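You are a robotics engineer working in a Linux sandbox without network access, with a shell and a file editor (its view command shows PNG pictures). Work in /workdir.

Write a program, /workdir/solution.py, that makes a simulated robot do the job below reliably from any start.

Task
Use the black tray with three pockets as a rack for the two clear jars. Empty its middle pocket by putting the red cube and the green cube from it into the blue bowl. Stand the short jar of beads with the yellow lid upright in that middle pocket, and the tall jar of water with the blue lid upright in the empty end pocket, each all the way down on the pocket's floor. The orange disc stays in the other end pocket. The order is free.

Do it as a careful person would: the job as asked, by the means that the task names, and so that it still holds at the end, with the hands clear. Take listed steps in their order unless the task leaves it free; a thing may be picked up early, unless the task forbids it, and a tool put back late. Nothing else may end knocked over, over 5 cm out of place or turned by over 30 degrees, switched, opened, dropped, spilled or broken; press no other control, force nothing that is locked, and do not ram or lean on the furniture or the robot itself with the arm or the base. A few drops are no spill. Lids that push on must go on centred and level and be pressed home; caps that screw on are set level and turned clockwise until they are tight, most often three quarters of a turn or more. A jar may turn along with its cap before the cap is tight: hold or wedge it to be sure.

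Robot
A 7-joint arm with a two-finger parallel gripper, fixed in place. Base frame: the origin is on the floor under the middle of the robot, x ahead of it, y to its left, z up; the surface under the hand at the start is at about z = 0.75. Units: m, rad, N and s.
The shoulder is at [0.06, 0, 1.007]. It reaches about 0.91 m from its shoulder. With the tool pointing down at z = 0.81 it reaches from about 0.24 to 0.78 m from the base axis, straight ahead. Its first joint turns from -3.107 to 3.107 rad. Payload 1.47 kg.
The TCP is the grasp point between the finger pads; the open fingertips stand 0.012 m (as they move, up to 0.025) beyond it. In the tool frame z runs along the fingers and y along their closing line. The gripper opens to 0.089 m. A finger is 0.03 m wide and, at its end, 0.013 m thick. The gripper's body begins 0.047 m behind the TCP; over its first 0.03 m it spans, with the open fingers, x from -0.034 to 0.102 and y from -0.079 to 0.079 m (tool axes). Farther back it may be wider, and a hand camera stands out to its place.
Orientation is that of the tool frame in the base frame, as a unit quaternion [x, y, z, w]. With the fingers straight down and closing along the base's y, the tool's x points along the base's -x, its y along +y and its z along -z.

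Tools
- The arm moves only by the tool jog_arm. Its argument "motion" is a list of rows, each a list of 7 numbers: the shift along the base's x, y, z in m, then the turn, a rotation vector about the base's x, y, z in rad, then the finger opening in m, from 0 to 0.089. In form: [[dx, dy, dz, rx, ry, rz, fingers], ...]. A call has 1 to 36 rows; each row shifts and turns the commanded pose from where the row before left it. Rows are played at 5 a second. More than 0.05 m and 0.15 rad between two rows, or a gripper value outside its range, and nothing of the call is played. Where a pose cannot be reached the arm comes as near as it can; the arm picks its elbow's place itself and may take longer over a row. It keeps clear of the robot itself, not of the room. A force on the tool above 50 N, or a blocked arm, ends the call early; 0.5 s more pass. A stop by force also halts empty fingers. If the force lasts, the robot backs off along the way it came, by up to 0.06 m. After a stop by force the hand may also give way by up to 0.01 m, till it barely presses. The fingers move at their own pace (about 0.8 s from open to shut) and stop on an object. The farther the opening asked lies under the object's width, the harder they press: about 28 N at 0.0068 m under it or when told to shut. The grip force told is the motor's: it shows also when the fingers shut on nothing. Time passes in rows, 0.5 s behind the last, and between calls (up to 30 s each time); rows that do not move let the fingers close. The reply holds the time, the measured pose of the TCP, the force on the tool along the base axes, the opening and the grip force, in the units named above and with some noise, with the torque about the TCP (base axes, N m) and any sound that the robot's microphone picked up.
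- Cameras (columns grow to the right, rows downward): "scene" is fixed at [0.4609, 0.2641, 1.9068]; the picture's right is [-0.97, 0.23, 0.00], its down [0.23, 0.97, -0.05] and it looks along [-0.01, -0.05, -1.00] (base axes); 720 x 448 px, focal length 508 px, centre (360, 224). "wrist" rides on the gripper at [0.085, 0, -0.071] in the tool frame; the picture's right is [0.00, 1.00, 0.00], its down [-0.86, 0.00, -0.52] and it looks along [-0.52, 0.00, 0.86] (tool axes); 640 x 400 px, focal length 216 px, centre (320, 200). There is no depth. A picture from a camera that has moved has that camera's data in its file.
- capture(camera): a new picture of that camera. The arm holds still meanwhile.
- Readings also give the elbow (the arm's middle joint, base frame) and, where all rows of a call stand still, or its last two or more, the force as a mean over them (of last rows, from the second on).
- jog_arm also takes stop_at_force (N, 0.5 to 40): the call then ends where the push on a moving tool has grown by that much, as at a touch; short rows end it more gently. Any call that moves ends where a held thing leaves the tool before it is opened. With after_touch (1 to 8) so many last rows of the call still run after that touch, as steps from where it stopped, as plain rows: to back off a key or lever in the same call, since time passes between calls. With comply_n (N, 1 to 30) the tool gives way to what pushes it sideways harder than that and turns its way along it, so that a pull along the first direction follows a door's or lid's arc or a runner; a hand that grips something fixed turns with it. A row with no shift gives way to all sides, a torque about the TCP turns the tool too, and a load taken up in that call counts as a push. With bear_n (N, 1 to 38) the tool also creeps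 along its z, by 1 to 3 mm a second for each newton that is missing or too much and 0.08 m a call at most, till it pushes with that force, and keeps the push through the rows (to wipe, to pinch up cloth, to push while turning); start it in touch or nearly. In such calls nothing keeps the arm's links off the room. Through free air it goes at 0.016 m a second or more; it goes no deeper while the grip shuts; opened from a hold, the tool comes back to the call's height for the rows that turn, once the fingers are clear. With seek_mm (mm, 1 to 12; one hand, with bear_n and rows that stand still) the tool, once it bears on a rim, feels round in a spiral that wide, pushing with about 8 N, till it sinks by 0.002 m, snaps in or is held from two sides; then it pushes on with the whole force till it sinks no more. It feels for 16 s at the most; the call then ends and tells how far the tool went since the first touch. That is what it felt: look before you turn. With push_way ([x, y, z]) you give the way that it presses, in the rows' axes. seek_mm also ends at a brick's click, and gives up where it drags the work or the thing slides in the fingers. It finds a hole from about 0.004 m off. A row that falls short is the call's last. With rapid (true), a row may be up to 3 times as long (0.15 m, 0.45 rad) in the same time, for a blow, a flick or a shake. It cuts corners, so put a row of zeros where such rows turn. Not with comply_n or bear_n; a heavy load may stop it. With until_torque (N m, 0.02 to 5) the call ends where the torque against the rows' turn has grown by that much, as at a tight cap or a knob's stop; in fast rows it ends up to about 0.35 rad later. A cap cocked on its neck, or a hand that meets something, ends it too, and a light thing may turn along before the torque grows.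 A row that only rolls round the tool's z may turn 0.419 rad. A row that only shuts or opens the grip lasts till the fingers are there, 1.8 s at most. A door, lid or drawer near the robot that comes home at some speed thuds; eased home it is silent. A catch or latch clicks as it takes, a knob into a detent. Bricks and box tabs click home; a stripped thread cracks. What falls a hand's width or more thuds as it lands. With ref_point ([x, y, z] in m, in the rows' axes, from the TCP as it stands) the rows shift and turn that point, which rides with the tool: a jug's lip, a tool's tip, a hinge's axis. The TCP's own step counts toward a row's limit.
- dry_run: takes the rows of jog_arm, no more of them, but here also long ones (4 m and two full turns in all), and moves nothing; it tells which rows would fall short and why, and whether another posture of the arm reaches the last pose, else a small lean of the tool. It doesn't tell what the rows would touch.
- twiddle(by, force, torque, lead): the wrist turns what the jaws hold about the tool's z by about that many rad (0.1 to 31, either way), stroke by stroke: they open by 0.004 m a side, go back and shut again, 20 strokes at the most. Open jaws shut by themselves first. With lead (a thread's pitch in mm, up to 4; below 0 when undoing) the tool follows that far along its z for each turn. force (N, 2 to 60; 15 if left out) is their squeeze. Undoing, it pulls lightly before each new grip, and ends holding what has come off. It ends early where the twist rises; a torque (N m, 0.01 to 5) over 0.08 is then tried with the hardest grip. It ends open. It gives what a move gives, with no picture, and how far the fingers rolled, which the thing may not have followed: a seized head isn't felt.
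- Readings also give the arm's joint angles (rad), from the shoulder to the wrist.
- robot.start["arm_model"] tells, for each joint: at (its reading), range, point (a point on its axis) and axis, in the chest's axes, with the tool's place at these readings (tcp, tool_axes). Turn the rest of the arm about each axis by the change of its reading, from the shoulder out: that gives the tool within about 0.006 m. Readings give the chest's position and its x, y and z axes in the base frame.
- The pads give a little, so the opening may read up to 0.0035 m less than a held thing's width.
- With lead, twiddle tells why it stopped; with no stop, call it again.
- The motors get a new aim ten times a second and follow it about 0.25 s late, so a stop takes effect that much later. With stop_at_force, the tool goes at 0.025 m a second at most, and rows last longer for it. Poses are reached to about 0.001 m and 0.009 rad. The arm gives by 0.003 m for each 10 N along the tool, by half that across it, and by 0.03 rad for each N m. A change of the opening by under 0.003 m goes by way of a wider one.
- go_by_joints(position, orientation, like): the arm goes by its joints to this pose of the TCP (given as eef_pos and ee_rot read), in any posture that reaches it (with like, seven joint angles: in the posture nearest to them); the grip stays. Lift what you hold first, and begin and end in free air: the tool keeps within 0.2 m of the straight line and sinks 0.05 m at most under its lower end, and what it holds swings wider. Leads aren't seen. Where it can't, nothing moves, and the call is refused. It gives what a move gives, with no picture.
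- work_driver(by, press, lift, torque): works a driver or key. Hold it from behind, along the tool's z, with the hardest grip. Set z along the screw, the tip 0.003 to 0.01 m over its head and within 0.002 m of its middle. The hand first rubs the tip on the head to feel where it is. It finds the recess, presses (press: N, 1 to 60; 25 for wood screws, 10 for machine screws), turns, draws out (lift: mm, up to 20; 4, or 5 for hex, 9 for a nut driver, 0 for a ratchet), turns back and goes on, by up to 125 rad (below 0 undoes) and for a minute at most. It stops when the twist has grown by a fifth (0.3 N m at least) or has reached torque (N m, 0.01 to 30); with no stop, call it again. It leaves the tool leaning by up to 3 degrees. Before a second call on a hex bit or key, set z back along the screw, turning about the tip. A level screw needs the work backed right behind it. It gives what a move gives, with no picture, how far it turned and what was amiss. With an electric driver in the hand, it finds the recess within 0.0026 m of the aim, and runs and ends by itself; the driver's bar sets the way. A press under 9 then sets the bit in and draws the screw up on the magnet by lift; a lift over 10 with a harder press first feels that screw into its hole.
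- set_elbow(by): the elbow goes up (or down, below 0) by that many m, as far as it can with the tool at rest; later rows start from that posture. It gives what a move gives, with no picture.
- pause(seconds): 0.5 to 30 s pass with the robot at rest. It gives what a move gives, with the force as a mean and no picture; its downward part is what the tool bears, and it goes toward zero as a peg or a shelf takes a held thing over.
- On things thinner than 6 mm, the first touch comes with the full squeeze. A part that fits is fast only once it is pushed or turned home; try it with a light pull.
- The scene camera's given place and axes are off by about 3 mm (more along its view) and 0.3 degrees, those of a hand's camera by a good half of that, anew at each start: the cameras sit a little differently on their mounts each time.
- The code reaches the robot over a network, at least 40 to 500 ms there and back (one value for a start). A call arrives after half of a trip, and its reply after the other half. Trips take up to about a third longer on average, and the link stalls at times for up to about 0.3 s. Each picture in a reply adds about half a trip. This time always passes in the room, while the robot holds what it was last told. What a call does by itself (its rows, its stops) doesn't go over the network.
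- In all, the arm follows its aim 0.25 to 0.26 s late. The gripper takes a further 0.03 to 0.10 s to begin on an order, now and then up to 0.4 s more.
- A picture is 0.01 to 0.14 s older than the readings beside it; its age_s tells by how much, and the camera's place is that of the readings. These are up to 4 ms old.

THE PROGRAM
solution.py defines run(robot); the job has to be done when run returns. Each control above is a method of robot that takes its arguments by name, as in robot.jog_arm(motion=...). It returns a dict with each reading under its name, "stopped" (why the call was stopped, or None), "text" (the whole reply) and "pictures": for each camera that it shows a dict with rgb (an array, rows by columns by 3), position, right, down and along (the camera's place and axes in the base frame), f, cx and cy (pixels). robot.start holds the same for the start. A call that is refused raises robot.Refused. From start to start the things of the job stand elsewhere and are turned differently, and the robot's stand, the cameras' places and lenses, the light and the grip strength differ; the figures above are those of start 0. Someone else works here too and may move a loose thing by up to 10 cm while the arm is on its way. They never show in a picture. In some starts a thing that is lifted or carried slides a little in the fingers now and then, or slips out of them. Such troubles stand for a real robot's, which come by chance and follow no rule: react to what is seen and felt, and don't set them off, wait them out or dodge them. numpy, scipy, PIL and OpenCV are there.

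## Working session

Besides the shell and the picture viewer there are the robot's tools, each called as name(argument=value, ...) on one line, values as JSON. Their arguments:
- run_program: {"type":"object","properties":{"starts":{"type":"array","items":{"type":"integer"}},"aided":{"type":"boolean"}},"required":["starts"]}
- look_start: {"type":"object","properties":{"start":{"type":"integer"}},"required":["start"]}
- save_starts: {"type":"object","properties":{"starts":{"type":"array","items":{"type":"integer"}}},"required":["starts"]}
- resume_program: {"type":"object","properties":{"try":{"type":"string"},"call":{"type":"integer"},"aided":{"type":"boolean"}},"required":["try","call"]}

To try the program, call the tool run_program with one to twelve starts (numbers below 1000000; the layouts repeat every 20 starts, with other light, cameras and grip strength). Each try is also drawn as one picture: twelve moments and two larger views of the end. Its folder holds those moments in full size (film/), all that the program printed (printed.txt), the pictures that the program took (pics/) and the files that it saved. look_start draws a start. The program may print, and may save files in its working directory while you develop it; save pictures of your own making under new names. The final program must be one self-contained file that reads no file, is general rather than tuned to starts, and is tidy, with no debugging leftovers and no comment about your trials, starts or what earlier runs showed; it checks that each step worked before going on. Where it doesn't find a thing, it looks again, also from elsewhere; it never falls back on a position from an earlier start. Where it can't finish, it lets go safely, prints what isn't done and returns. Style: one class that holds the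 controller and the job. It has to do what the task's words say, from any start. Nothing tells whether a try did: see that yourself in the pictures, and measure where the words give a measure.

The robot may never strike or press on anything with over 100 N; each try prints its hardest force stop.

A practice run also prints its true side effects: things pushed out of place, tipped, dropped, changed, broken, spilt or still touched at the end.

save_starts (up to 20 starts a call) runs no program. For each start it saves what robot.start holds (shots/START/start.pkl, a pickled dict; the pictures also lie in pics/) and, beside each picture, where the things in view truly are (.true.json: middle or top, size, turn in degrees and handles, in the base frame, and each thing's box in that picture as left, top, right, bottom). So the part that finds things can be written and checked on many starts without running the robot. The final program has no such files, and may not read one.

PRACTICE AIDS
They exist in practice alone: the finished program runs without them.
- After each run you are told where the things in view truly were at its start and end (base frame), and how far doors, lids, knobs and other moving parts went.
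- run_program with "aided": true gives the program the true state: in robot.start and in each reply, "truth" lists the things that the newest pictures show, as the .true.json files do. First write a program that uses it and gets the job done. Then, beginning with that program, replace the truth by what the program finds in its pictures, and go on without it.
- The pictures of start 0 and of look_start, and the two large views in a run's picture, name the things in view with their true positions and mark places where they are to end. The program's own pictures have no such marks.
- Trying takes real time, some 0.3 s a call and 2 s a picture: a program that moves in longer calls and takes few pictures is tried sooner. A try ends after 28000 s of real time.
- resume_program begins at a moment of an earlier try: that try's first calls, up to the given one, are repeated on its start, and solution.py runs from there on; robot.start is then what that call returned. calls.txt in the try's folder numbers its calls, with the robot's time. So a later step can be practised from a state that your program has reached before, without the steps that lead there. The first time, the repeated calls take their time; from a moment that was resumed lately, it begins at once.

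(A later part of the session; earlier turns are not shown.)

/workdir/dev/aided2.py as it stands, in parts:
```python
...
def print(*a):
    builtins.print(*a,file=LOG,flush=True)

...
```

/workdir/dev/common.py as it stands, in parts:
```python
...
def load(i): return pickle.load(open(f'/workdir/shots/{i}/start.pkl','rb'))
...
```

View /workdir/dev/s.png

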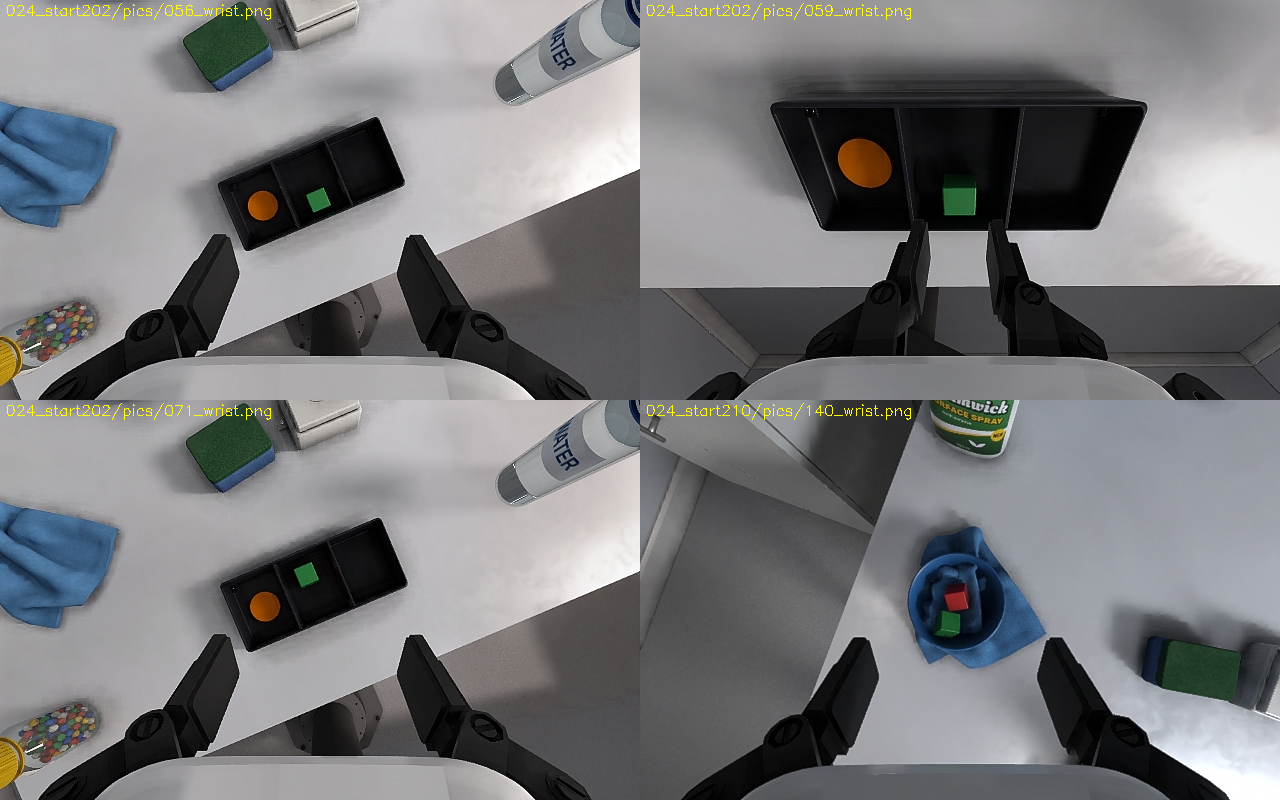

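run_program(starts=[212,213,214,215,216,217,218,219,4022,5130,6257,7398], aided=false)

```text
start 212: the program ran to its end; ended at 177 s after 114 calls; force stops 0; side effects: none; picture: runs/025_start212/film.png
truly, at the start (base frame, m): wooden cube middle [0.392, 0.15, 0.766], turned -90.0 degrees; sample bowl middle [0.77, 0.239, 0.773], turned -81.0 degrees; wooden cube middle [0.348, 0.15, 0.766], turned -90.0 degrees; bead jar middle [0.257, 0.468, 0.796], turned -118.0 degrees; sorting tray middle compartment top [0.37, 0.15, 0.753], turned -90.0 degrees; water jar middle [0.429, -0.023, 0.824], turned 154.0 degrees; sorting tray right compartment top [0.37, 0.076, 0.753], turned -90.0 degrees; water jar lid middle [0.429, -0.023, 0.894], turned 154.0 degrees; black sorting tray middle [0.37, 0.15, 0.766], turned -90.0 degrees; disc piece middle [0.371, 0.224, 0.756], turned -90.0 degrees; trainer mains plug middle [0.6, 0.044, 0.795], turned -90.0 degrees; sponge middle [0.58, 0.18, 0.766]
truly, at the end (base frame, m): wooden cube middle [0.785, 0.243, 0.769], turned -68.0 degrees; sample bowl middle [0.77, 0.239, 0.773], turned -81.0 degrees; wooden cube middle [0.76, 0.236, 0.769], turned -71.0 degrees; bead jar middle [0.368, 0.151, 0.8], turned 175.0 degrees; water jar middle [0.368, 0.079, 0.828], turned 158.0 degrees; top right parts cabinet drawer middle [1.039, 0.312, 0.958], slid to 0.0 (shut 0.0, open 0.125); sponge middle [0.58, 0.18, 0.766]; trainer mains plug middle [0.6, 0.044, 0.795], turned -90.0 degrees; middle right parts cabinet drawer middle [1.039, 0.312, 0.871], slid to 0.0 (shut 0.0, open 0.125); spray bottle middle [0.78, 0.57, 0.885], turned -90.0 degrees; plant leaves middle [0.955, -0.043, 0.844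], turned to -1.0 degrees (shut -30.0, open 30.0); middle middle parts cabinet drawer middle [1.039, 0.435, 0.871], slid to 0.0 (shut 0.0, open 0.125); water jar lid middle [0.368, 0.079, 0.898], turned 158.0 degrees; bottom right parts cabinet drawer middle [1.039, 0.312, 0.784], slid to 0.0 (shut 0.0, open 0.125); bead jar lid middle [0.368, 0.151, 0.843], turned 175.0 degrees; plant leaves middle [0.963, -0.117, 0.909], turned to 0.3 degrees (shut -30.0, open 30.0)
truly, parts that move: left latch lever turns from 0 (shut) to 110 (open) degrees: -0 at the start, -0 to -0 on the way, -0 at the end; left latch loop turns from 0 (shut) to 170 (open) degrees: 0 at the start, 0 to 0 on the way, 0 at the end; plant leaves turns from -30 (shut) to 30 (open) degrees: -1 at the start, -1 to 0.3 on the way, 0.3 at the end; bottom right parts cabinet drawer slides from 0 (shut) to 125 (open) mm: 0 at the start, 0 to 0 on the way, 0 at the end; plant leaves turns from -30 (shut) to 30 (open) degrees: -1 at the start, -1 to -1 on the way, -1 at the end; bottom middle parts cabinet drawer slides from 0 (shut) to 125 (open) mm: 0 at the start, 0 to 0 on the way, 0 at the end; middle right parts cabinet drawer slides from 0 (shut) to 125 (open) mm: 0 at the start, 0 to 0 on the way, 0 at the end; top right parts cabinet drawer slides from 0 (shut) to 125 (open) mm: 0 at the start, 0 to 0 on the way, 0 at the end
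Done: both cubes are in the bowl and both jars stand in their pockets.

start 213: the program ran to its end; ended at 173 s after 116 calls; force stops 0; side effects: none; picture: runs/025_start213/film.png
truly, at the start (base frame, m): wooden cube middle [0.56, 0.277, 0.766], turned -45.0 degrees; sample bowl middle [0.575, 0.586, 0.773], turned -31.0 degrees; wooden cube middle [0.529, 0.246, 0.766], turned -45.0 degrees; bead jar middle [0.29, 0.459, 0.796], turned -11.0 degrees; sorting tray middle compartment top [0.544, 0.262, 0.753], turned -45.0 degrees; water jar middle [0.635, 0.067, 0.824], turned 75.0 degrees; sorting tray right compartment top [0.596, 0.209, 0.753], turned -45.0 degrees; bead jar lid middle [0.29, 0.459, 0.839], turned -11.0 degrees; disc piece middle [0.493, 0.314, 0.756], turned -45.0 degrees
truly, at the end (base frame, m): wooden cube middle [0.586, 0.597, 0.769], turned -41.0 degrees; sample bowl middle [0.575, 0.586, 0.773], turned -31.0 degrees; wooden cube middle [0.565, 0.577, 0.769], turned -37.0 degrees; bead jar middle [0.543, 0.261, 0.8], turned -30.0 degrees; sorting tray middle compartment top [0.544, 0.262, 0.753], turned -45.0 degrees; water jar middle [0.596, 0.211, 0.828], turned 114.0 degrees; spray bottle trigger middle [0.511, 0.875, 0.975], turned to -0.0 degrees (shut 0.0, open 20.0); cleaning cloth middle [0.437, 0.637, 0.763]; sponge middle [0.672, 0.432, 0.766]; spray bottle middle [0.537, 0.849, 0.885], turned -45.0 degrees; bead jar lid middle [0.543, 0.261, 0.843], turned -30.0 degrees; water jar lid middle [0.596, 0.211, 0.898], turned 114.0 degrees; disc piece middle [0.493, 0.314, 0.756], turned -45.0 degrees; trainer mains plug middle [0.782, 0.35, 0.795], turned -45.0 degrees; black sorting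 tray middle [0.544, 0.262, 0.766], turned -45.0 degrees
truly, parts that move: spray bottle trigger turns from 0 (shut) to 20 (open) degrees: -0 at the start, -0 to -0 on the way, -0 at the end; bottom middle parts cabinet drawer slides from 0 (shut) to 125 (open) mm: 0 at the start, 0 to 0 on the way, 0 at the end; left latch lever turns from 0 (shut) to 110 (open) degrees: -0 at the start, -0 to -0 on the way, -0 at the end
Done: both cubes are in the bowl and both jars stand in their pockets.

start 214: the program ran to its end; ended at 175 s after 116 calls; force stops 0; side effects: none; picture: runs/025_start214/film.png
truly, at the start (base frame, m): wooden cube middle [0.489, 0.206, 0.766], turned -45.0 degrees; sample bowl middle [0.492, 0.485, 0.773], turned 64.0 degrees; wooden cube middle [0.458, 0.175, 0.766], turned -45.0 degrees; bead jar middle [0.26, 0.318, 0.796], turned 89.0 degrees; sorting tray middle compartment top [0.474, 0.191, 0.753], turned -45.0 degrees; water jar middle [0.536, -0.025, 0.824], turned 91.0 degrees; sorting tray right compartment top [0.526, 0.138, 0.753], turned -45.0 degrees; water jar lid middle [0.536, -0.025, 0.894], turned 91.0 degrees
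truly, at the end (base frame, m): wooden cube middle [0.501, 0.497, 0.769], turned -41.0 degrees; sample bowl middle [0.492, 0.485, 0.773], turned 64.0 degrees; wooden cube middle [0.484, 0.474, 0.769], turned -41.0 degrees; bead jar middle [0.473, 0.192, 0.8], turned 77.0 degrees; water jar middle [0.527, 0.14, 0.828], turned 138.0 degrees; cleaning cloth middle [0.366, 0.566, 0.763]; bead jar lid middle [0.473, 0.192, 0.843], turned 77.0 degrees; spray bottle trigger middle [0.441, 0.804, 0.975], turned to -0.0 degrees (shut 0.0, open 20.0); sponge middle [0.601, 0.361, 0.766]; water jar lid middle [0.527, 0.14, 0.898], turned 138.0 degrees; disc piece middle [0.422, 0.243, 0.756], turned -45.0 degrees; spray bottle middle [0.467, 0.778, 0.885], turned -45.0 degrees; black sorting tray middle [0.474, 0.191, 0.766], turned -45.0 degrees; trainer mains plug middle [0.711, 0.279, 0.795], turned -45.0 degrees
truly, parts that move: spray bottle trigger turns from 0 (shut) to 20 (open) degrees: -0 at the start, -0 to -0 on the way, -0 at the end; middle right parts cabinet drawer slides from 0 (shut) to 125 (open) mm: 0 at the start, 0 to 0 on the way, 0 at the end; bottom right parts cabinet drawer slides from 0 (shut) to 125 (open) mm: 0 at the start, 0 to 0 on the way, 0 at the end; top right parts cabinet drawer slides from 0 (shut) to 125 (open) mm: 0 at the start, 0 to 0 on the way, 0 at the end
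Done: both cubes are in the bowl and both jars stand in their pockets.

start 215: the program ran to its end; ended at 179 s after 115 calls; force stops 0; side effects: none; picture: runs/025_start215/film.png
truly, at the start (base frame, m): wooden cube middle [0.525, 0.171, 0.766], turned -45.0 degrees; sample bowl middle [0.665, 0.482, 0.773], turned -34.0 degrees; wooden cube middle [0.493, 0.14, 0.766], turned -45.0 degrees; bead jar middle [0.366, 0.145, 0.796], turned 72.0 degrees; sorting tray middle compartment top [0.509, 0.156, 0.753], turned -45.0 degrees; water jar middle [0.542, -0.061, 0.824], turned 44.0 degrees; sorting tray right compartment top [0.561, 0.103, 0.753], turned -45.0 degrees; water jar lid middle [0.542, -0.061, 0.894], turned 44.0 degrees; bead jar lid middle [0.366, 0.145, 0.839], turned 72.0 degrees; black sorting tray middle [0.509, 0.156, 0.766], turned -45.0 degrees; disc piece middle [0.457, 0.208, 0.756], turned -45.0 degrees
truly, at the end (base frame, m): wooden cube middle [0.675, 0.491, 0.769], turned -46.0 degrees; sample bowl middle [0.665, 0.482, 0.773], turned -34.0 degrees; wooden cube middle [0.654, 0.473, 0.769], turned -44.0 degrees; bead jar middle [0.509, 0.159, 0.8], turned 91.0 degrees; sorting tray middle compartment top [0.509, 0.156, 0.753], turned -45.0 degrees; water jar middle [0.562, 0.105, 0.828], turned 97.0 degrees; sorting tray right compartment top [0.561, 0.103, 0.753], turned -45.0 degrees; sponge middle [0.636, 0.326, 0.766]; spray bottle trigger middle [0.476, 0.769, 0.975], turned to -0.0 degrees (shut 0.0, open 20.0); trainer mains plug middle [0.747, 0.244, 0.795], turned -45.0 degrees; spray bottle middle [0.502, 0.743, 0.885], turned -45.0 degrees; cleaning cloth middle [0.402, 0.531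, 0.763]; bead jar lid middle [0.509, 0.159, 0.843], turned 91.0 degrees; water jar lid middle [0.562, 0.105, 0.898], turned 97.0 degrees; top middle parts cabinet drawer middle [0.78, 0.83, 0.958], slid to 0.0 (shut 0.0, open 0.125); middle right parts cabinet drawer middle [0.867, 0.744, 0.871], slid to 0.0 (shut 0.0, open 0.125)
truly, parts that move: spray bottle trigger turns from 0 (shut) to 20 (open) degrees: -0 at the start, -0 to -0 on the way, -0 at the end; bottom right parts cabinet drawer slides from 0 (shut) to 125 (open) mm: 0 at the start, 0 to 0 on the way, 0 at the end; bottom middle parts cabinet drawer slides from 0 (shut) to 125 (open) mm: 0 at the start, 0 to 0 on the way, 0 at the end; top middle parts cabinet drawer slides from 0 (shut) to 125 (open) mm: 0 at the start, 0 to 0 on the way, 0 at the end; middle right parts cabinet drawer slides from 0 (shut) to 125 (open) mm: 0 at the start, 0 to 0 on the way, 0 at the end
Done: both cubes are in the bowl and both jars stand in their pockets.

start 216: the program ran to its end; ended at 184 s after 115 calls; force stops 0; side effects: none; picture: runs/025_start216/film.png
truly, at the start (base frame, m): wooden cube middle [0.525, 0.242, 0.766], turned -45.0 degrees; sample bowl middle [0.556, 0.635, 0.773], turned -24.0 degrees; wooden cube middle [0.493, 0.211, 0.766], turned -45.0 degrees; bead jar middle [0.174, 0.426, 0.796], turned -151.0 degrees; sorting tray middle compartment top [0.509, 0.226, 0.753], turned -45.0 degrees; water jar middle [0.738, 0.03, 0.824], turned -130.0 degrees; sorting tray right compartment top [0.561, 0.174, 0.753], turned -45.0 degrees; black sorting tray middle [0.509, 0.226, 0.766], turned -45.0 degrees; disc piece middle [0.457, 0.279, 0.756], turned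 -45.0 degrees; bead jar lid middle [0.174, 0.426, 0.839], turned -151.0 degrees; water jar lid middle [0.738, 0.03, 0.894], turned -130.0 degrees
truly, at the end (base frame, m): wooden cube middle [0.564, 0.646, 0.769], turned -35.0 degrees; sample bowl middle [0.556, 0.635, 0.773], turned -24.0 degrees; wooden cube middle [0.54, 0.62, 0.773], turned -42.0 degrees; bead jar middle [0.511, 0.226, 0.8], turned 180.0 degrees; sorting tray middle compartment top [0.509, 0.226, 0.753], turned -45.0 degrees; water jar middle [0.559, 0.172, 0.828], turned -89.0 degrees; spray bottle trigger middle [0.476, 0.839, 0.975], turned to -0.0 degrees (shut 0.0, open 20.0); spray bottle middle [0.502, 0.813, 0.885], turned -45.0 degrees; cleaning cloth middle [0.401, 0.602, 0.763]; sponge middle [0.636, 0.396, 0.766]; middle middle parts cabinet drawer middle [0.78, 0.901, 0.871], slid to 0.0 (shut 0.0, open 0.125); middle right parts cabinet drawer middle [0.867, 0.814, 0.871], slid to 0.0 (shut 0.0, open 0.125); bead jar lid middle [0.511, 0.226, 0.843], turned 180.0 degrees
truly, parts that move: left latch lever turns from 0 (shut) to 110 (open) degrees: -0 at the start, -0 to -0 on the way, -0 at the end; left latch loop turns from 0 (shut) to 170 (open) degrees: 0 at the start, 0 to 0 on the way, 0 at the end; bottom middle parts cabinet drawer slides from 0 (shut) to 125 (open) mm: 0 at the start, 0 to 0 on the way, 0 at the end; bottom right parts cabinet drawer slides from 0 (shut) to 125 (open) mm: 0 at the start, 0 to 0 on the way, 0 at the end; bottom left parts cabinet drawer slides from 0 (shut) to 125 (open) mm: 0 at the start, 0 to 0 on the way, 0 at the end; ribbon cable turns from -70 (shut) to 70 (open) degrees: 0 at the start, 0 to 0 on the way, 0 at the end; spray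 bottle trigger turns from 0 (shut) to 20 (open) degrees: -0 at the start, -0 to -0 on the way, -0 at the end; middle middle parts cabinet drawer slides from 0 (shut) to 125 (open) mm: 0 at the start, 0 to 0 on the way, 0 at the end
Done: both cubes are in the bowl and both jars stand in their pockets.

start 217: the program ran to its end; ended at 244 s after 117 calls; force stops 0; side effects: none; picture: runs/025_start217/film.png
truly, at the start (base frame, m): wooden cube middle [0.525, 0.242, 0.766], turned -45.0 degrees; sample bowl middle [0.409, 0.586, 0.776], turned 59.0 degrees; wooden cube middle [0.493, 0.211, 0.766], turned -45.0 degrees; bead jar middle [0.148, 0.438, 0.796], turned -157.0 degrees; sorting tray middle compartment top [0.509, 0.226, 0.753], turned -45.0 degrees; water jar middle [0.778, -0.107, 0.824], turned 23.0 degrees; sorting tray right compartment top [0.561, 0.174, 0.753], turned -45.0 degrees; black sorting tray middle [0.509, 0.226, 0.766], turned -45.0 degrees; disc piece middle [0.457, 0.279, 0.756], turned -45.0 degrees
truly, at the end (base frame, m): wooden cube middle [0.422, 0.572, 0.779], turned -36.0 degrees; sample bowl middle [0.408, 0.584, 0.776], turned 57.0 degrees; wooden cube middle [0.395, 0.589, 0.787], turned -30.0 degrees; water jar middle [0.56, 0.174, 0.828], turned 77.0 degrees; sorting tray right compartment top [0.561, 0.174, 0.753], turned -45.0 degrees; cleaning cloth middle [0.393, 0.598, 0.763]; spray bottle middle [0.502, 0.813, 0.885], turned -45.0 degrees; bead jar lid middle [0.508, 0.228, 0.843], turned 170.0 degrees; sponge middle [0.636, 0.396, 0.766]
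truly, parts that move: left latch lever turns from 0 (shut) to 110 (open) degrees: -0 at the start, -0 to -0 on the way, -0 at the end; carrying handle turns from 0 (shut) to 90 (open) degrees: -0 at the start, -0 to -0 on the way, -0 at the end; left latch loop turns from 0 (shut) to 170 (open) degrees: 0 at the start, 0 to 0 on the way, 0 at the end
Done: both cubes are in the bowl and both jars stand in their pockets.

start 218: the program ran to its end; ended at 185 s after 114 calls; force stops 0; side effects: none; picture: runs/025_start218/film.png
truly, at the start (base frame, m): wooden cube middle [0.454, 0.242, 0.766], turned -45.0 degrees; sample bowl middle [0.372, 0.536, 0.777], turned -120.0 degrees; wooden cube middle [0.423, 0.211, 0.766], turned -45.0 degrees; bead jar middle [0.191, 0.461, 0.796], turned -32.0 degrees; sorting tray middle compartment top [0.438, 0.226, 0.753], turned -45.0 degrees; water jar middle [0.636, 0.076, 0.824], turned 36.0 degrees; sorting tray right compartment top [0.49, 0.174, 0.753], turned -45.0 degrees; black sorting tray middle [0.438, 0.226, 0.766], turned -45.0 degrees; water jar lid middle [0.636, 0.076, 0.894], turned 36.0 degrees; disc piece middle [0.386, 0.279, 0.756], turned -45.0 degrees; bead jar lid middle [0.191, 0.461, 0.839], turned -32.0 degrees; sponge middle [0.566, 0.396, 0.766]; trainer mains plug middle [0.676, 0.314, 0.795], turned -45.0 degrees
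truly, at the end (base frame, m): wooden cube middle [0.371, 0.549, 0.777], turned -25.0 degrees; sample bowl middle [0.377, 0.536, 0.777], turned -123.0 degrees; wooden cube middle [0.372, 0.516, 0.779], turned -31.0 degrees; bead jar middle [0.438, 0.228, 0.8], turned -62.0 degrees; water jar middle [0.49, 0.176, 0.828], turned 74.0 degrees; cleaning cloth middle [0.331, 0.601, 0.762]; bead jar lid middle [0.438, 0.228, 0.843], turned -62.0 degrees; sponge middle [0.566, 0.396, 0.766]; spray bottle middle [0.431, 0.813, 0.885], turned -45.0 degrees; disc piece middle [0.386, 0.279, 0.756], turned -45.0 degrees; water jar lid middle [0.49, 0.176, 0.898], turned 74.0 degrees; black sorting tray middle [0.438, 0.226, 0.766], turned -45.0 degrees
truly, parts that move: left latch loop turns from 0 (shut) to 170 (open) degrees: 0 at the start, 0 to 0 on the way, 0 at the end; left latch lever turns from 0 (shut) to 110 (open) degrees: -0 at the start, -0 to -0 on the way, -0 at the end
Done: both cubes are in the bowl and both jars stand in their pockets.

start 219: the program ran to its end; ended at 185 s after 116 calls; force stops 0; side effects: none; picture: runs/025_start219/film.png
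truly, at the start (base frame, m): wooden cube middle [0.489, 0.207, 0.766], turned -45.0 degrees; sample bowl middle [0.432, 0.458, 0.774], turned 46.0 degrees; wooden cube middle [0.458, 0.176, 0.766], turned -45.0 degrees; bead jar middle [0.293, 0.228, 0.796], turned 124.0 degrees; sorting tray middle compartment top [0.474, 0.191, 0.753], turned -45.0 degrees; water jar middle [0.687, -0.011, 0.824], turned -5.0 degrees; sorting tray right compartment top [0.526, 0.139, 0.753], turned -45.0 degrees; water jar lid middle [0.687, -0.011, 0.894], turned -5.0 degrees; bead jar lid middle [0.293, 0.228, 0.839], turned 124.0 degrees; black sorting tray middle [0.474, 0.191, 0.766], turned -45.0 degrees
truly, at the end (base frame, m): wooden cube middle [0.439, 0.465, 0.774], turned -38.0 degrees; sample bowl middle [0.432, 0.457, 0.774], turned 47.0 degrees; wooden cube middle [0.423, 0.445, 0.77], turned -40.0 degrees; bead jar middle [0.475, 0.192, 0.8], turned 124.0 degrees; water jar middle [0.525, 0.138, 0.828], turned 38.0 degrees; bead jar lid middle [0.475, 0.192, 0.843], turned 124.0 degrees; cleaning cloth middle [0.368, 0.566, 0.763]; water jar lid middle [0.525, 0.138, 0.898], turned 38.0 degrees; disc piece middle [0.422, 0.244, 0.756], turned -45.0 degrees; sponge middle [0.601, 0.361, 0.766]; black sorting tray middle [0.474, 0.191, 0.766], turned -45.0 degrees; spray bottle middle [0.466, 0.778, 0.885], turned -45.0 degrees; trainer mains plug middle [0.711, 0.279, 0.795], turned -45.0 degrees
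truly, parts that move: left latch lever turns from 0 (shut) to 110 (open) degrees: -0 at the start, -0 to -0 on the way, -0 at the end; left latch loop turns from 0 (shut) to 170 (open) degrees: 0 at the start, 0 to 0 on the way, 0 at the end; carrying handle turns from 0 (shut) to 90 (open) degrees: -0 at the start, -0 to -0 on the way, -0 at the end
Done: both cubes are in the bowl and both jars stand in their pockets.

start 4022: the program ran to its end; ended at 179 s after 115 calls; force stops 0; side effects: none; picture: runs/025_start4022/film.png
truly, at the start (base frame, m): wooden cube middle [0.277, -0.489, 0.766], turned -135.0 degrees; sample bowl middle [0.61, -0.663, 0.773], turned 11.0 degrees; wooden cube middle [0.246, -0.458, 0.766], turned -135.0 degrees; bead jar middle [0.497, -0.173, 0.796], turned -175.0 degrees; sorting tray middle compartment top [0.262, -0.474, 0.753], turned -135.0 degrees; water jar middle [0.052, -0.713, 0.824], turned 121.0 degrees; sorting tray right compartment top [0.209, -0.526, 0.753], turned -135.0 degrees; bead jar lid middle [0.497, -0.173, 0.839], turned -175.0 degrees; cleaning cloth middle [0.637, -0.366, 0.763]; disc piece middle [0.314, -0.422, 0.756], turned -135.0 degrees
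truly, at the end (base frame, m): wooden cube middle [0.601, -0.652, 0.769], turned -142.0 degrees; sample bowl middle [0.61, -0.664, 0.773], turned 11.0 degrees; wooden cube middle [0.618, -0.673, 0.769], turned -140.0 degrees; bead jar middle [0.261, -0.474, 0.8], turned 161.0 degrees; sorting tray middle compartment top [0.262, -0.474, 0.753], turned -135.0 degrees; water jar middle [0.209, -0.526, 0.828], turned 167.0 degrees; sponge middle [0.431, -0.601, 0.766]; trainer mains plug middle [0.349, -0.711, 0.795], turned -135.0 degrees; bead jar lid middle [0.261, -0.474, 0.843], turned 161.0 degrees; water jar lid middle [0.209, -0.526, 0.898], turned 167.0 degrees; cleaning cloth middle [0.637, -0.366, 0.763]; spray bottle middle [0.849, -0.467, 0.885], turned -135.0 degrees; disc piece middle [0.314, -0.422, 0.756], turned -135.0 degrees; top middle parts cabinet drawer middle [0.936, -0.745, 0.958], slid to 0.0 (shut 0.0, open 0.125); middle right parts cabinet drawer middle [0.849, -0.832, 0.871], slid to 0.0 (shut 0.0, open 0.125); black sorting tray middle [0.262, -0.474, 0.766], turned -135.0 degrees
truly, parts that move: left latch lever turns from 0 (shut) to 110 (open) degrees: -0 at the start, -0 to -0 on the way, -0 at the end; left latch loop turns from 0 (shut) to 170 (open) degrees: 0 at the start, 0 to 0 on the way, 0 at the end; top middle parts cabinet drawer slides from 0 (shut) to 125 (open) mm: 0 at the start, 0 to 0 on the way, 0 at the end; middle middle parts cabinet drawer slides from 0 (shut) to 125 (open) mm: 0 at the start, 0 to 0 on the way, 0 at the end; bottom right parts cabinet drawer slides from 0 (shut) to 125 (open) mm: 0 at the start, 0 to 0 on the way, 0 at the end; bottom middle parts cabinet drawer slides from 0 (shut) to 125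 (open) mm: 0 at the start, 0 to 0 on the way, 0 at the end; plant leaves turns from -30 (shut) to 30 (open) degrees: -1 at the start, -1 to -1 on the way, -1 at the end; ribbon cable turns from -70 (shut) to 70 (open) degrees: 0 at the start, 0 to 0 on the way, 0 at the end
Done: both cubes are in the bowl and both jars stand in their pockets.

start 5130: the program ran to its end; ended at 200 s after 119 calls; force stops 0; side effects: none; picture: runs/025_start5130/film.png
truly, at the start (base frame, m): wooden cube middle [0.489, 0.277, 0.766], turned -45.0 degrees; sample bowl middle [0.352, 0.64, 0.774], turned -127.0 degrees; wooden cube middle [0.458, 0.246, 0.766], turned -45.0 degrees; bead jar middle [0.132, 0.561, 0.796], turned 138.0 degrees; sorting tray middle compartment top [0.474, 0.262, 0.753], turned -45.0 degrees; water jar middle [0.607, 0.013, 0.824], turned 120.0 degrees; sorting tray right compartment top [0.525, 0.209, 0.753], turned -45.0 degrees; water jar lid middle [0.607, 0.013, 0.894], turned 120.0 degrees; black sorting tray middle [0.474, 0.262, 0.766], turned -45.0 degrees; disc piece middle [0.422, 0.314, 0.756], turned -45.0 degrees
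truly, at the end (base frame, m): wooden cube middle [0.356, 0.648, 0.779], turned -27.0 degrees; sample bowl middle [0.357, 0.645, 0.774], turned -128.0 degrees; wooden cube middle [0.347, 0.623, 0.778], turned -27.0 degrees; bead jar middle [0.474, 0.262, 0.8], turned 100.0 degrees; water jar middle [0.525, 0.209, 0.828], turned 164.0 degrees; cleaning cloth middle [0.373, 0.642, 0.761]; spray bottle middle [0.466, 0.849, 0.885], turned -45.0 degrees; bead jar lid middle [0.474, 0.262, 0.843], turned 100.0 degrees; sponge middle [0.601, 0.432, 0.766]; disc piece middle [0.422, 0.314, 0.756], turned -45.0 degrees
truly, parts that move: left latch lever turns from 0 (shut) to 110 (open) degrees: -0 at the start, -0 to -0 on the way, -0 at the end
Done: both cubes are in the bowl and both jars stand in their pockets.

start 6257: the program ran to its end; ended at 213 s after 139 calls; force stops 0; side effects: none; picture: runs/025_start6257/film.png
truly, at the start (base frame, m): wooden cube middle [0.525, 0.242, 0.766], turned -45.0 degrees; sample bowl middle [0.409, 0.586, 0.776], turned 59.0 degrees; wooden cube middle [0.493, 0.211, 0.766], turned -45.0 degrees; bead jar middle [0.148, 0.438, 0.796], turned -157.0 degrees; sorting tray middle compartment top [0.509, 0.226, 0.753], turned -45.0 degrees; water jar middle [0.778, -0.107, 0.824], turned 23.0 degrees; sorting tray right compartment top [0.561, 0.174, 0.753], turned -45.0 degrees; black sorting tray middle [0.509, 0.226, 0.766], turned -45.0 degrees; disc piece middle [0.457, 0.279, 0.756], turned -45.0 degrees; water jar lid middle [0.778, -0.107, 0.894], turned 23.0 degrees
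truly, at the end (base frame, m): wooden cube middle [0.412, 0.57, 0.778], turned -24.0 degrees; sample bowl middle [0.407, 0.586, 0.777], turned 55.0 degrees; wooden cube middle [0.378, 0.601, 0.781], turned -23.0 degrees; bead jar middle [0.509, 0.228, 0.8], turned 172.0 degrees; water jar middle [0.56, 0.173, 0.828], turned 81.0 degrees; sorting tray right compartment top [0.561, 0.174, 0.753], turned -45.0 degrees; cleaning cloth middle [0.391, 0.599, 0.762]; spray bottle middle [0.502, 0.813, 0.885], turned -45.0 degrees; bead jar lid middle [0.509, 0.228, 0.843], turned 172.0 degrees; sponge middle [0.636, 0.396, 0.766]; disc piece middle [0.457, 0.279, 0.756], turned -45.0 degrees
truly, parts that move: left latch lever turns from 0 (shut) to 110 (open) degrees: -0 at the start, -0 to -0 on the way, -0 at the end; left latch loop turns from 0 (shut) to 170 (open) degrees: 0 at the start, 0 to 0 on the way, 0 at the end
Trouble: the water jar slipped out.
Done: both cubes are in the bowl and both jars stand in their pockets.

start 7398: the program ran to its end; ended at 215 s after 115 calls; force stops 0; side effects: none; picture: runs/025_start7398/film.png
truly, at the start (base frame, m): wooden cube middle [0.454, 0.242, 0.766], turned -45.0 degrees; sample bowl middle [0.372, 0.536, 0.777], turned -120.0 degrees; wooden cube middle [0.423, 0.211, 0.766], turned -45.0 degrees; bead jar middle [0.191, 0.461, 0.796], turned -32.0 degrees; sorting tray middle compartment top [0.438, 0.226, 0.753], turned -45.0 degrees; water jar middle [0.636, 0.076, 0.824], turned 36.0 degrees; sorting tray right compartment top [0.49, 0.174, 0.753], turned -45.0 degrees; water jar lid middle [0.636, 0.076, 0.894], turned 36.0 degrees; black sorting tray middle [0.438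, 0.226, 0.766], turned -45.0 degrees; disc piece middle [0.386, 0.279, 0.756], turned -45.0 degrees; bead jar lid middle [0.191, 0.461, 0.839], turned -32.0 degrees
truly, at the end (base frame, m): wooden cube middle [0.383, 0.542, 0.776], turned -25.0 degrees; sample bowl middle [0.362, 0.545, 0.777], turned -120.0 degrees; wooden cube middle [0.351, 0.544, 0.777], turned -33.0 degrees; bead jar middle [0.436, 0.224, 0.8], turned -60.0 degrees; water jar middle [0.49, 0.174, 0.828], turned 75.0 degrees; cleaning cloth middle [0.322, 0.606, 0.763]; bead jar lid middle [0.436, 0.224, 0.843], turned -60.0 degrees; spray bottle middle [0.431, 0.813, 0.885], turned -45.0 degrees; disc piece middle [0.386, 0.279, 0.756], turned -45.0 degrees; sponge middle [0.566, 0.396, 0.766]; water jar lid middle [0.49, 0.174, 0.898], turned 75.0 degrees; black sorting tray middle [0.438, 0.226, 0.766], turned -45.0 degrees
truly, parts that move: left latch lever turns from 0 (shut) to 110 (open) degrees: -0 at the start, -0 to -0 on the way, -0 at the end; left latch loop turns from 0 (shut) to 170 (open) degrees: 0 at the start, 0 to 0 on the way, 0 at the end
Done: both cubes are in the bowl and both jars stand in their pockets.
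```

View /workdir/runs/025_start212/film.png

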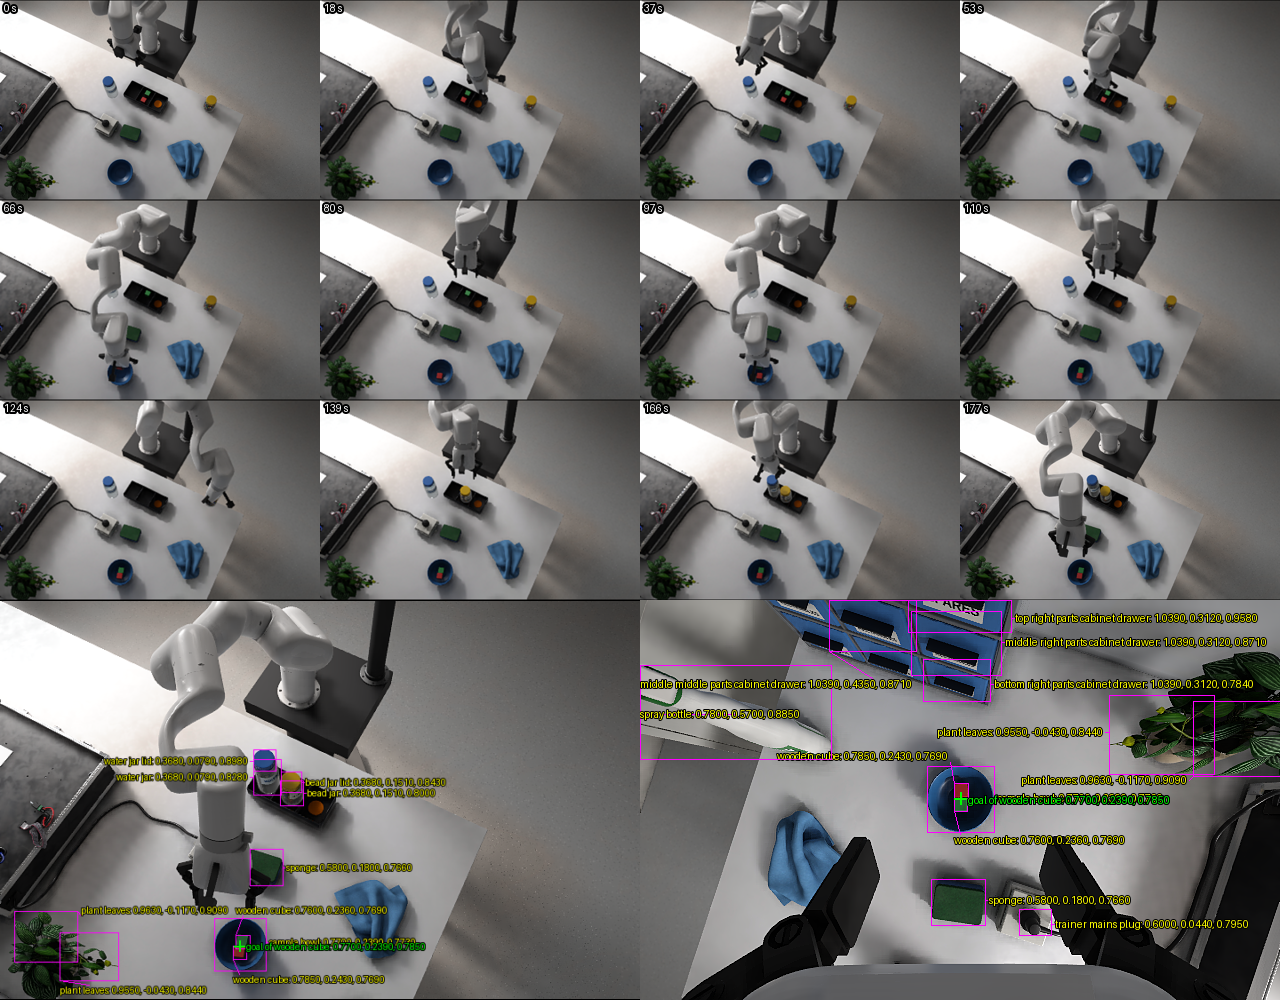

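View /workdir/runs/025_start6257/film.png

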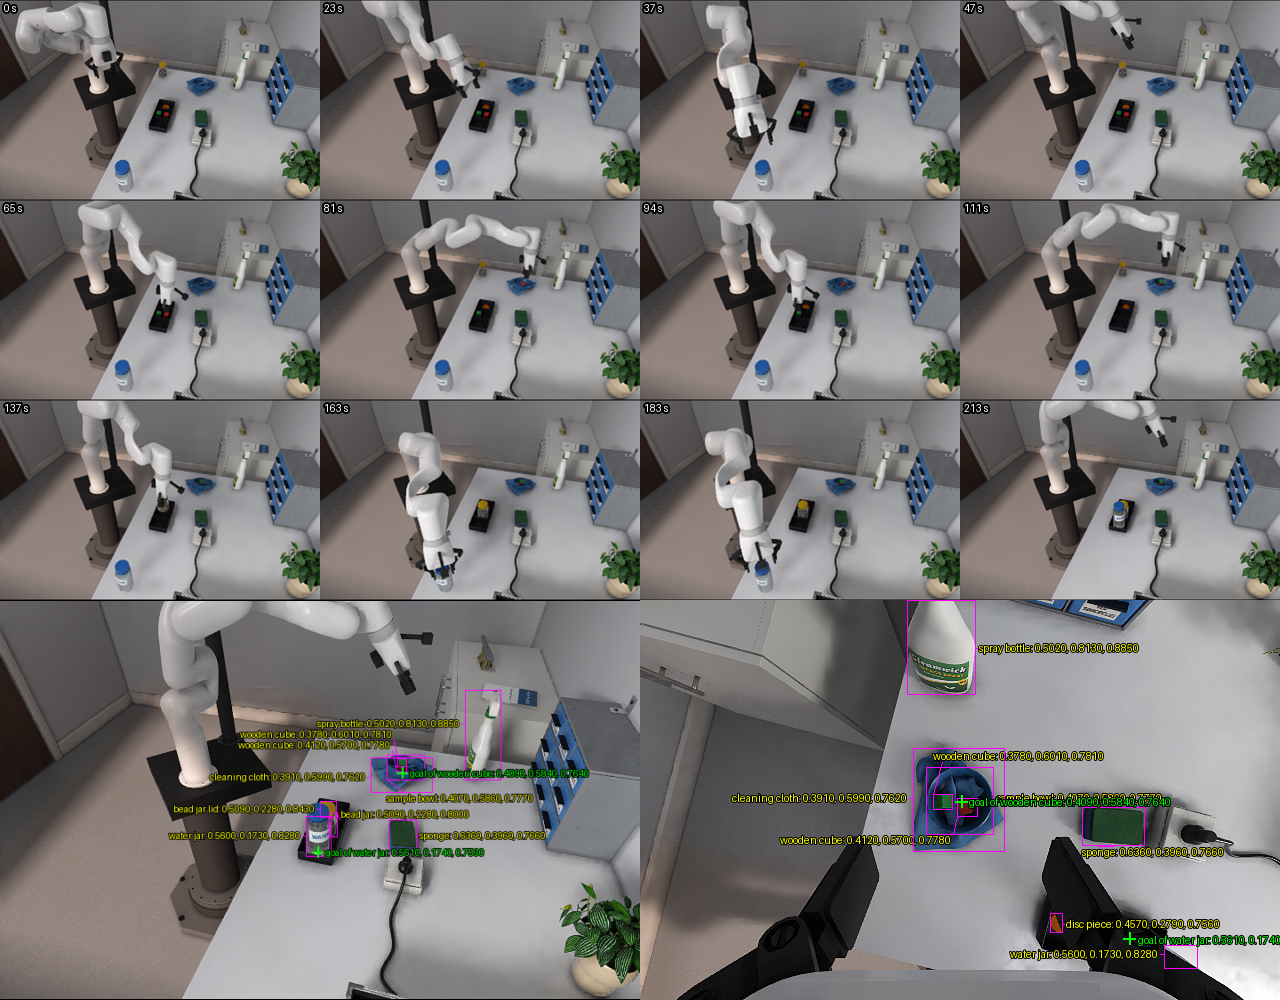

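```bash
cd /workdir; cat runs/025_start212/printed.txt; ls runs/025_start212/pics | grep png | tr '\n' ' '; echo; ls runs/025_start6257/pics | grep png | tr '\n' ' '; tail -50 runs/025_start6257/calls.txt | tr '\n' ';'
```

```text
Done: both cubes are in the bowl and both jars stand in their pockets.
000_scene.png 000_wrist.png 004_wrist.png 006_wrist.png 009_wrist.png 011_wrist.png 014_wrist.png 016_wrist.png 020_wrist.png 024_wrist.png 027_wrist.png 030_wrist.png 032_wrist.png 036_wrist.png 044_wrist.png 053_wrist.png 056_wrist.png 059_wrist.png 067_wrist.png 076_wrist.png 079_wrist.png 081_wrist.png 085_wrist.png 088_wrist.png 093_wrist.png 104_wrist.png 106_wrist.png 109_wrist.png 113_wrist.png 116_wrist.png 121_wrist.png 131_wrist.png 134_wrist.png 136_wrist.png 
000_scene.png 000_wrist.png 004_wrist.png 006_wrist.png 009_wrist.png 011_wrist.png 014_wrist.png 016_wrist.png 020_wrist.png 024_wrist.png 028_wrist.png 029_scene.png 031_wrist.png 032_scene.png 036_wrist.png 038_wrist.png 041_wrist.png 044_wrist.png 052_wrist.png 061_wrist.png 064_wrist.png 067_wrist.png 075_wrist.png 084_wrist.png 086_wrist.png 089_wrist.png 092_wrist.png 096_wrist.png 102_wrist.png 112_wrist.png 114_wrist.png 118_wrist.png 121_wrist.png 124_wrist.png 134_wrist.png 137_wrist.png 140_wrist.png 144_wrist.png 150_wrist.png 160_wrist.png 163_wrist.png 165_wrist.png 90 148.0 s jog_arm;91 148.1 s capture;92 149.3 s jog_arm;93 149.4 s capture;94 150.7 s jog_arm;95 154.1 s jog_arm;96 154.2 s capture;97 155.8 s jog_arm;98 156.9 s jog_arm;99 157.0 s capture;100 158.1 s jog_arm;101 161.1 s jog_arm;102 161.2 s capture;103 163.4 s jog_arm;104 165.8 s jog_arm;105 166.8 s jog_arm;106 168.3 s jog_arm;107 170.0 s go_by_joints;108 172.6 s jog_arm;109 174.2 s jog_arm;110 174.3 s capture;111 175.5 s jog_arm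;112 178.9 s jog_arm;113 179.0 s capture;114 180.6 s jog_arm;115 181.6 s jog_arm;116 181.7 s capture;117 182.8 s jog_arm;118 185.6 s jog_arm;119 185.7 s capture;120 187.6 s jog_arm;121 189.0 s jog_arm;122 189.9 s jog_arm;123 194.3 s jog_arm;124 194.4 s capture;125 195.6 s jog_arm;126 197.0 s jog_arm;127 197.9 s jog_arm;128 200.1 s jog_arm;129 201.1 s jog_arm;130 202.3 s jog_arm;131 203.3 s jog_arm;132 205.3 s jog_arm;133 205.4 s capture;134 207.0 s jog_arm;135 207.8 s jog_arm;136 207.9 s capture;137 211.4 s jog_arm;138 211.5 s capture;139 213.4 s jog_arm;
```

```bash
cd /workdir && python3 - <<'E'
import json,glob,numpy as np
d=[]
for p in sorted(glob.glob('runs/025_start212/pics/*_wrist.json')):
    j=json.load(open(p)); 
    pos=j.get('position') or j.get('camera',{}).get('position')
    if pos is None: print(j); break
    d.append((np.linalg.norm(np.array(pos)-[0.963,-0.117,0.909]).round(3),p[-14:]))
print(sorted(d)[:3])
E
cmp solution.py dev/main.py && echo same
```

```text
[(np.float64(0.401), '044_wrist.json'), (np.float64(0.403), '067_wrist.json'), (np.float64(0.43), '053_wrist.json')]
same
```

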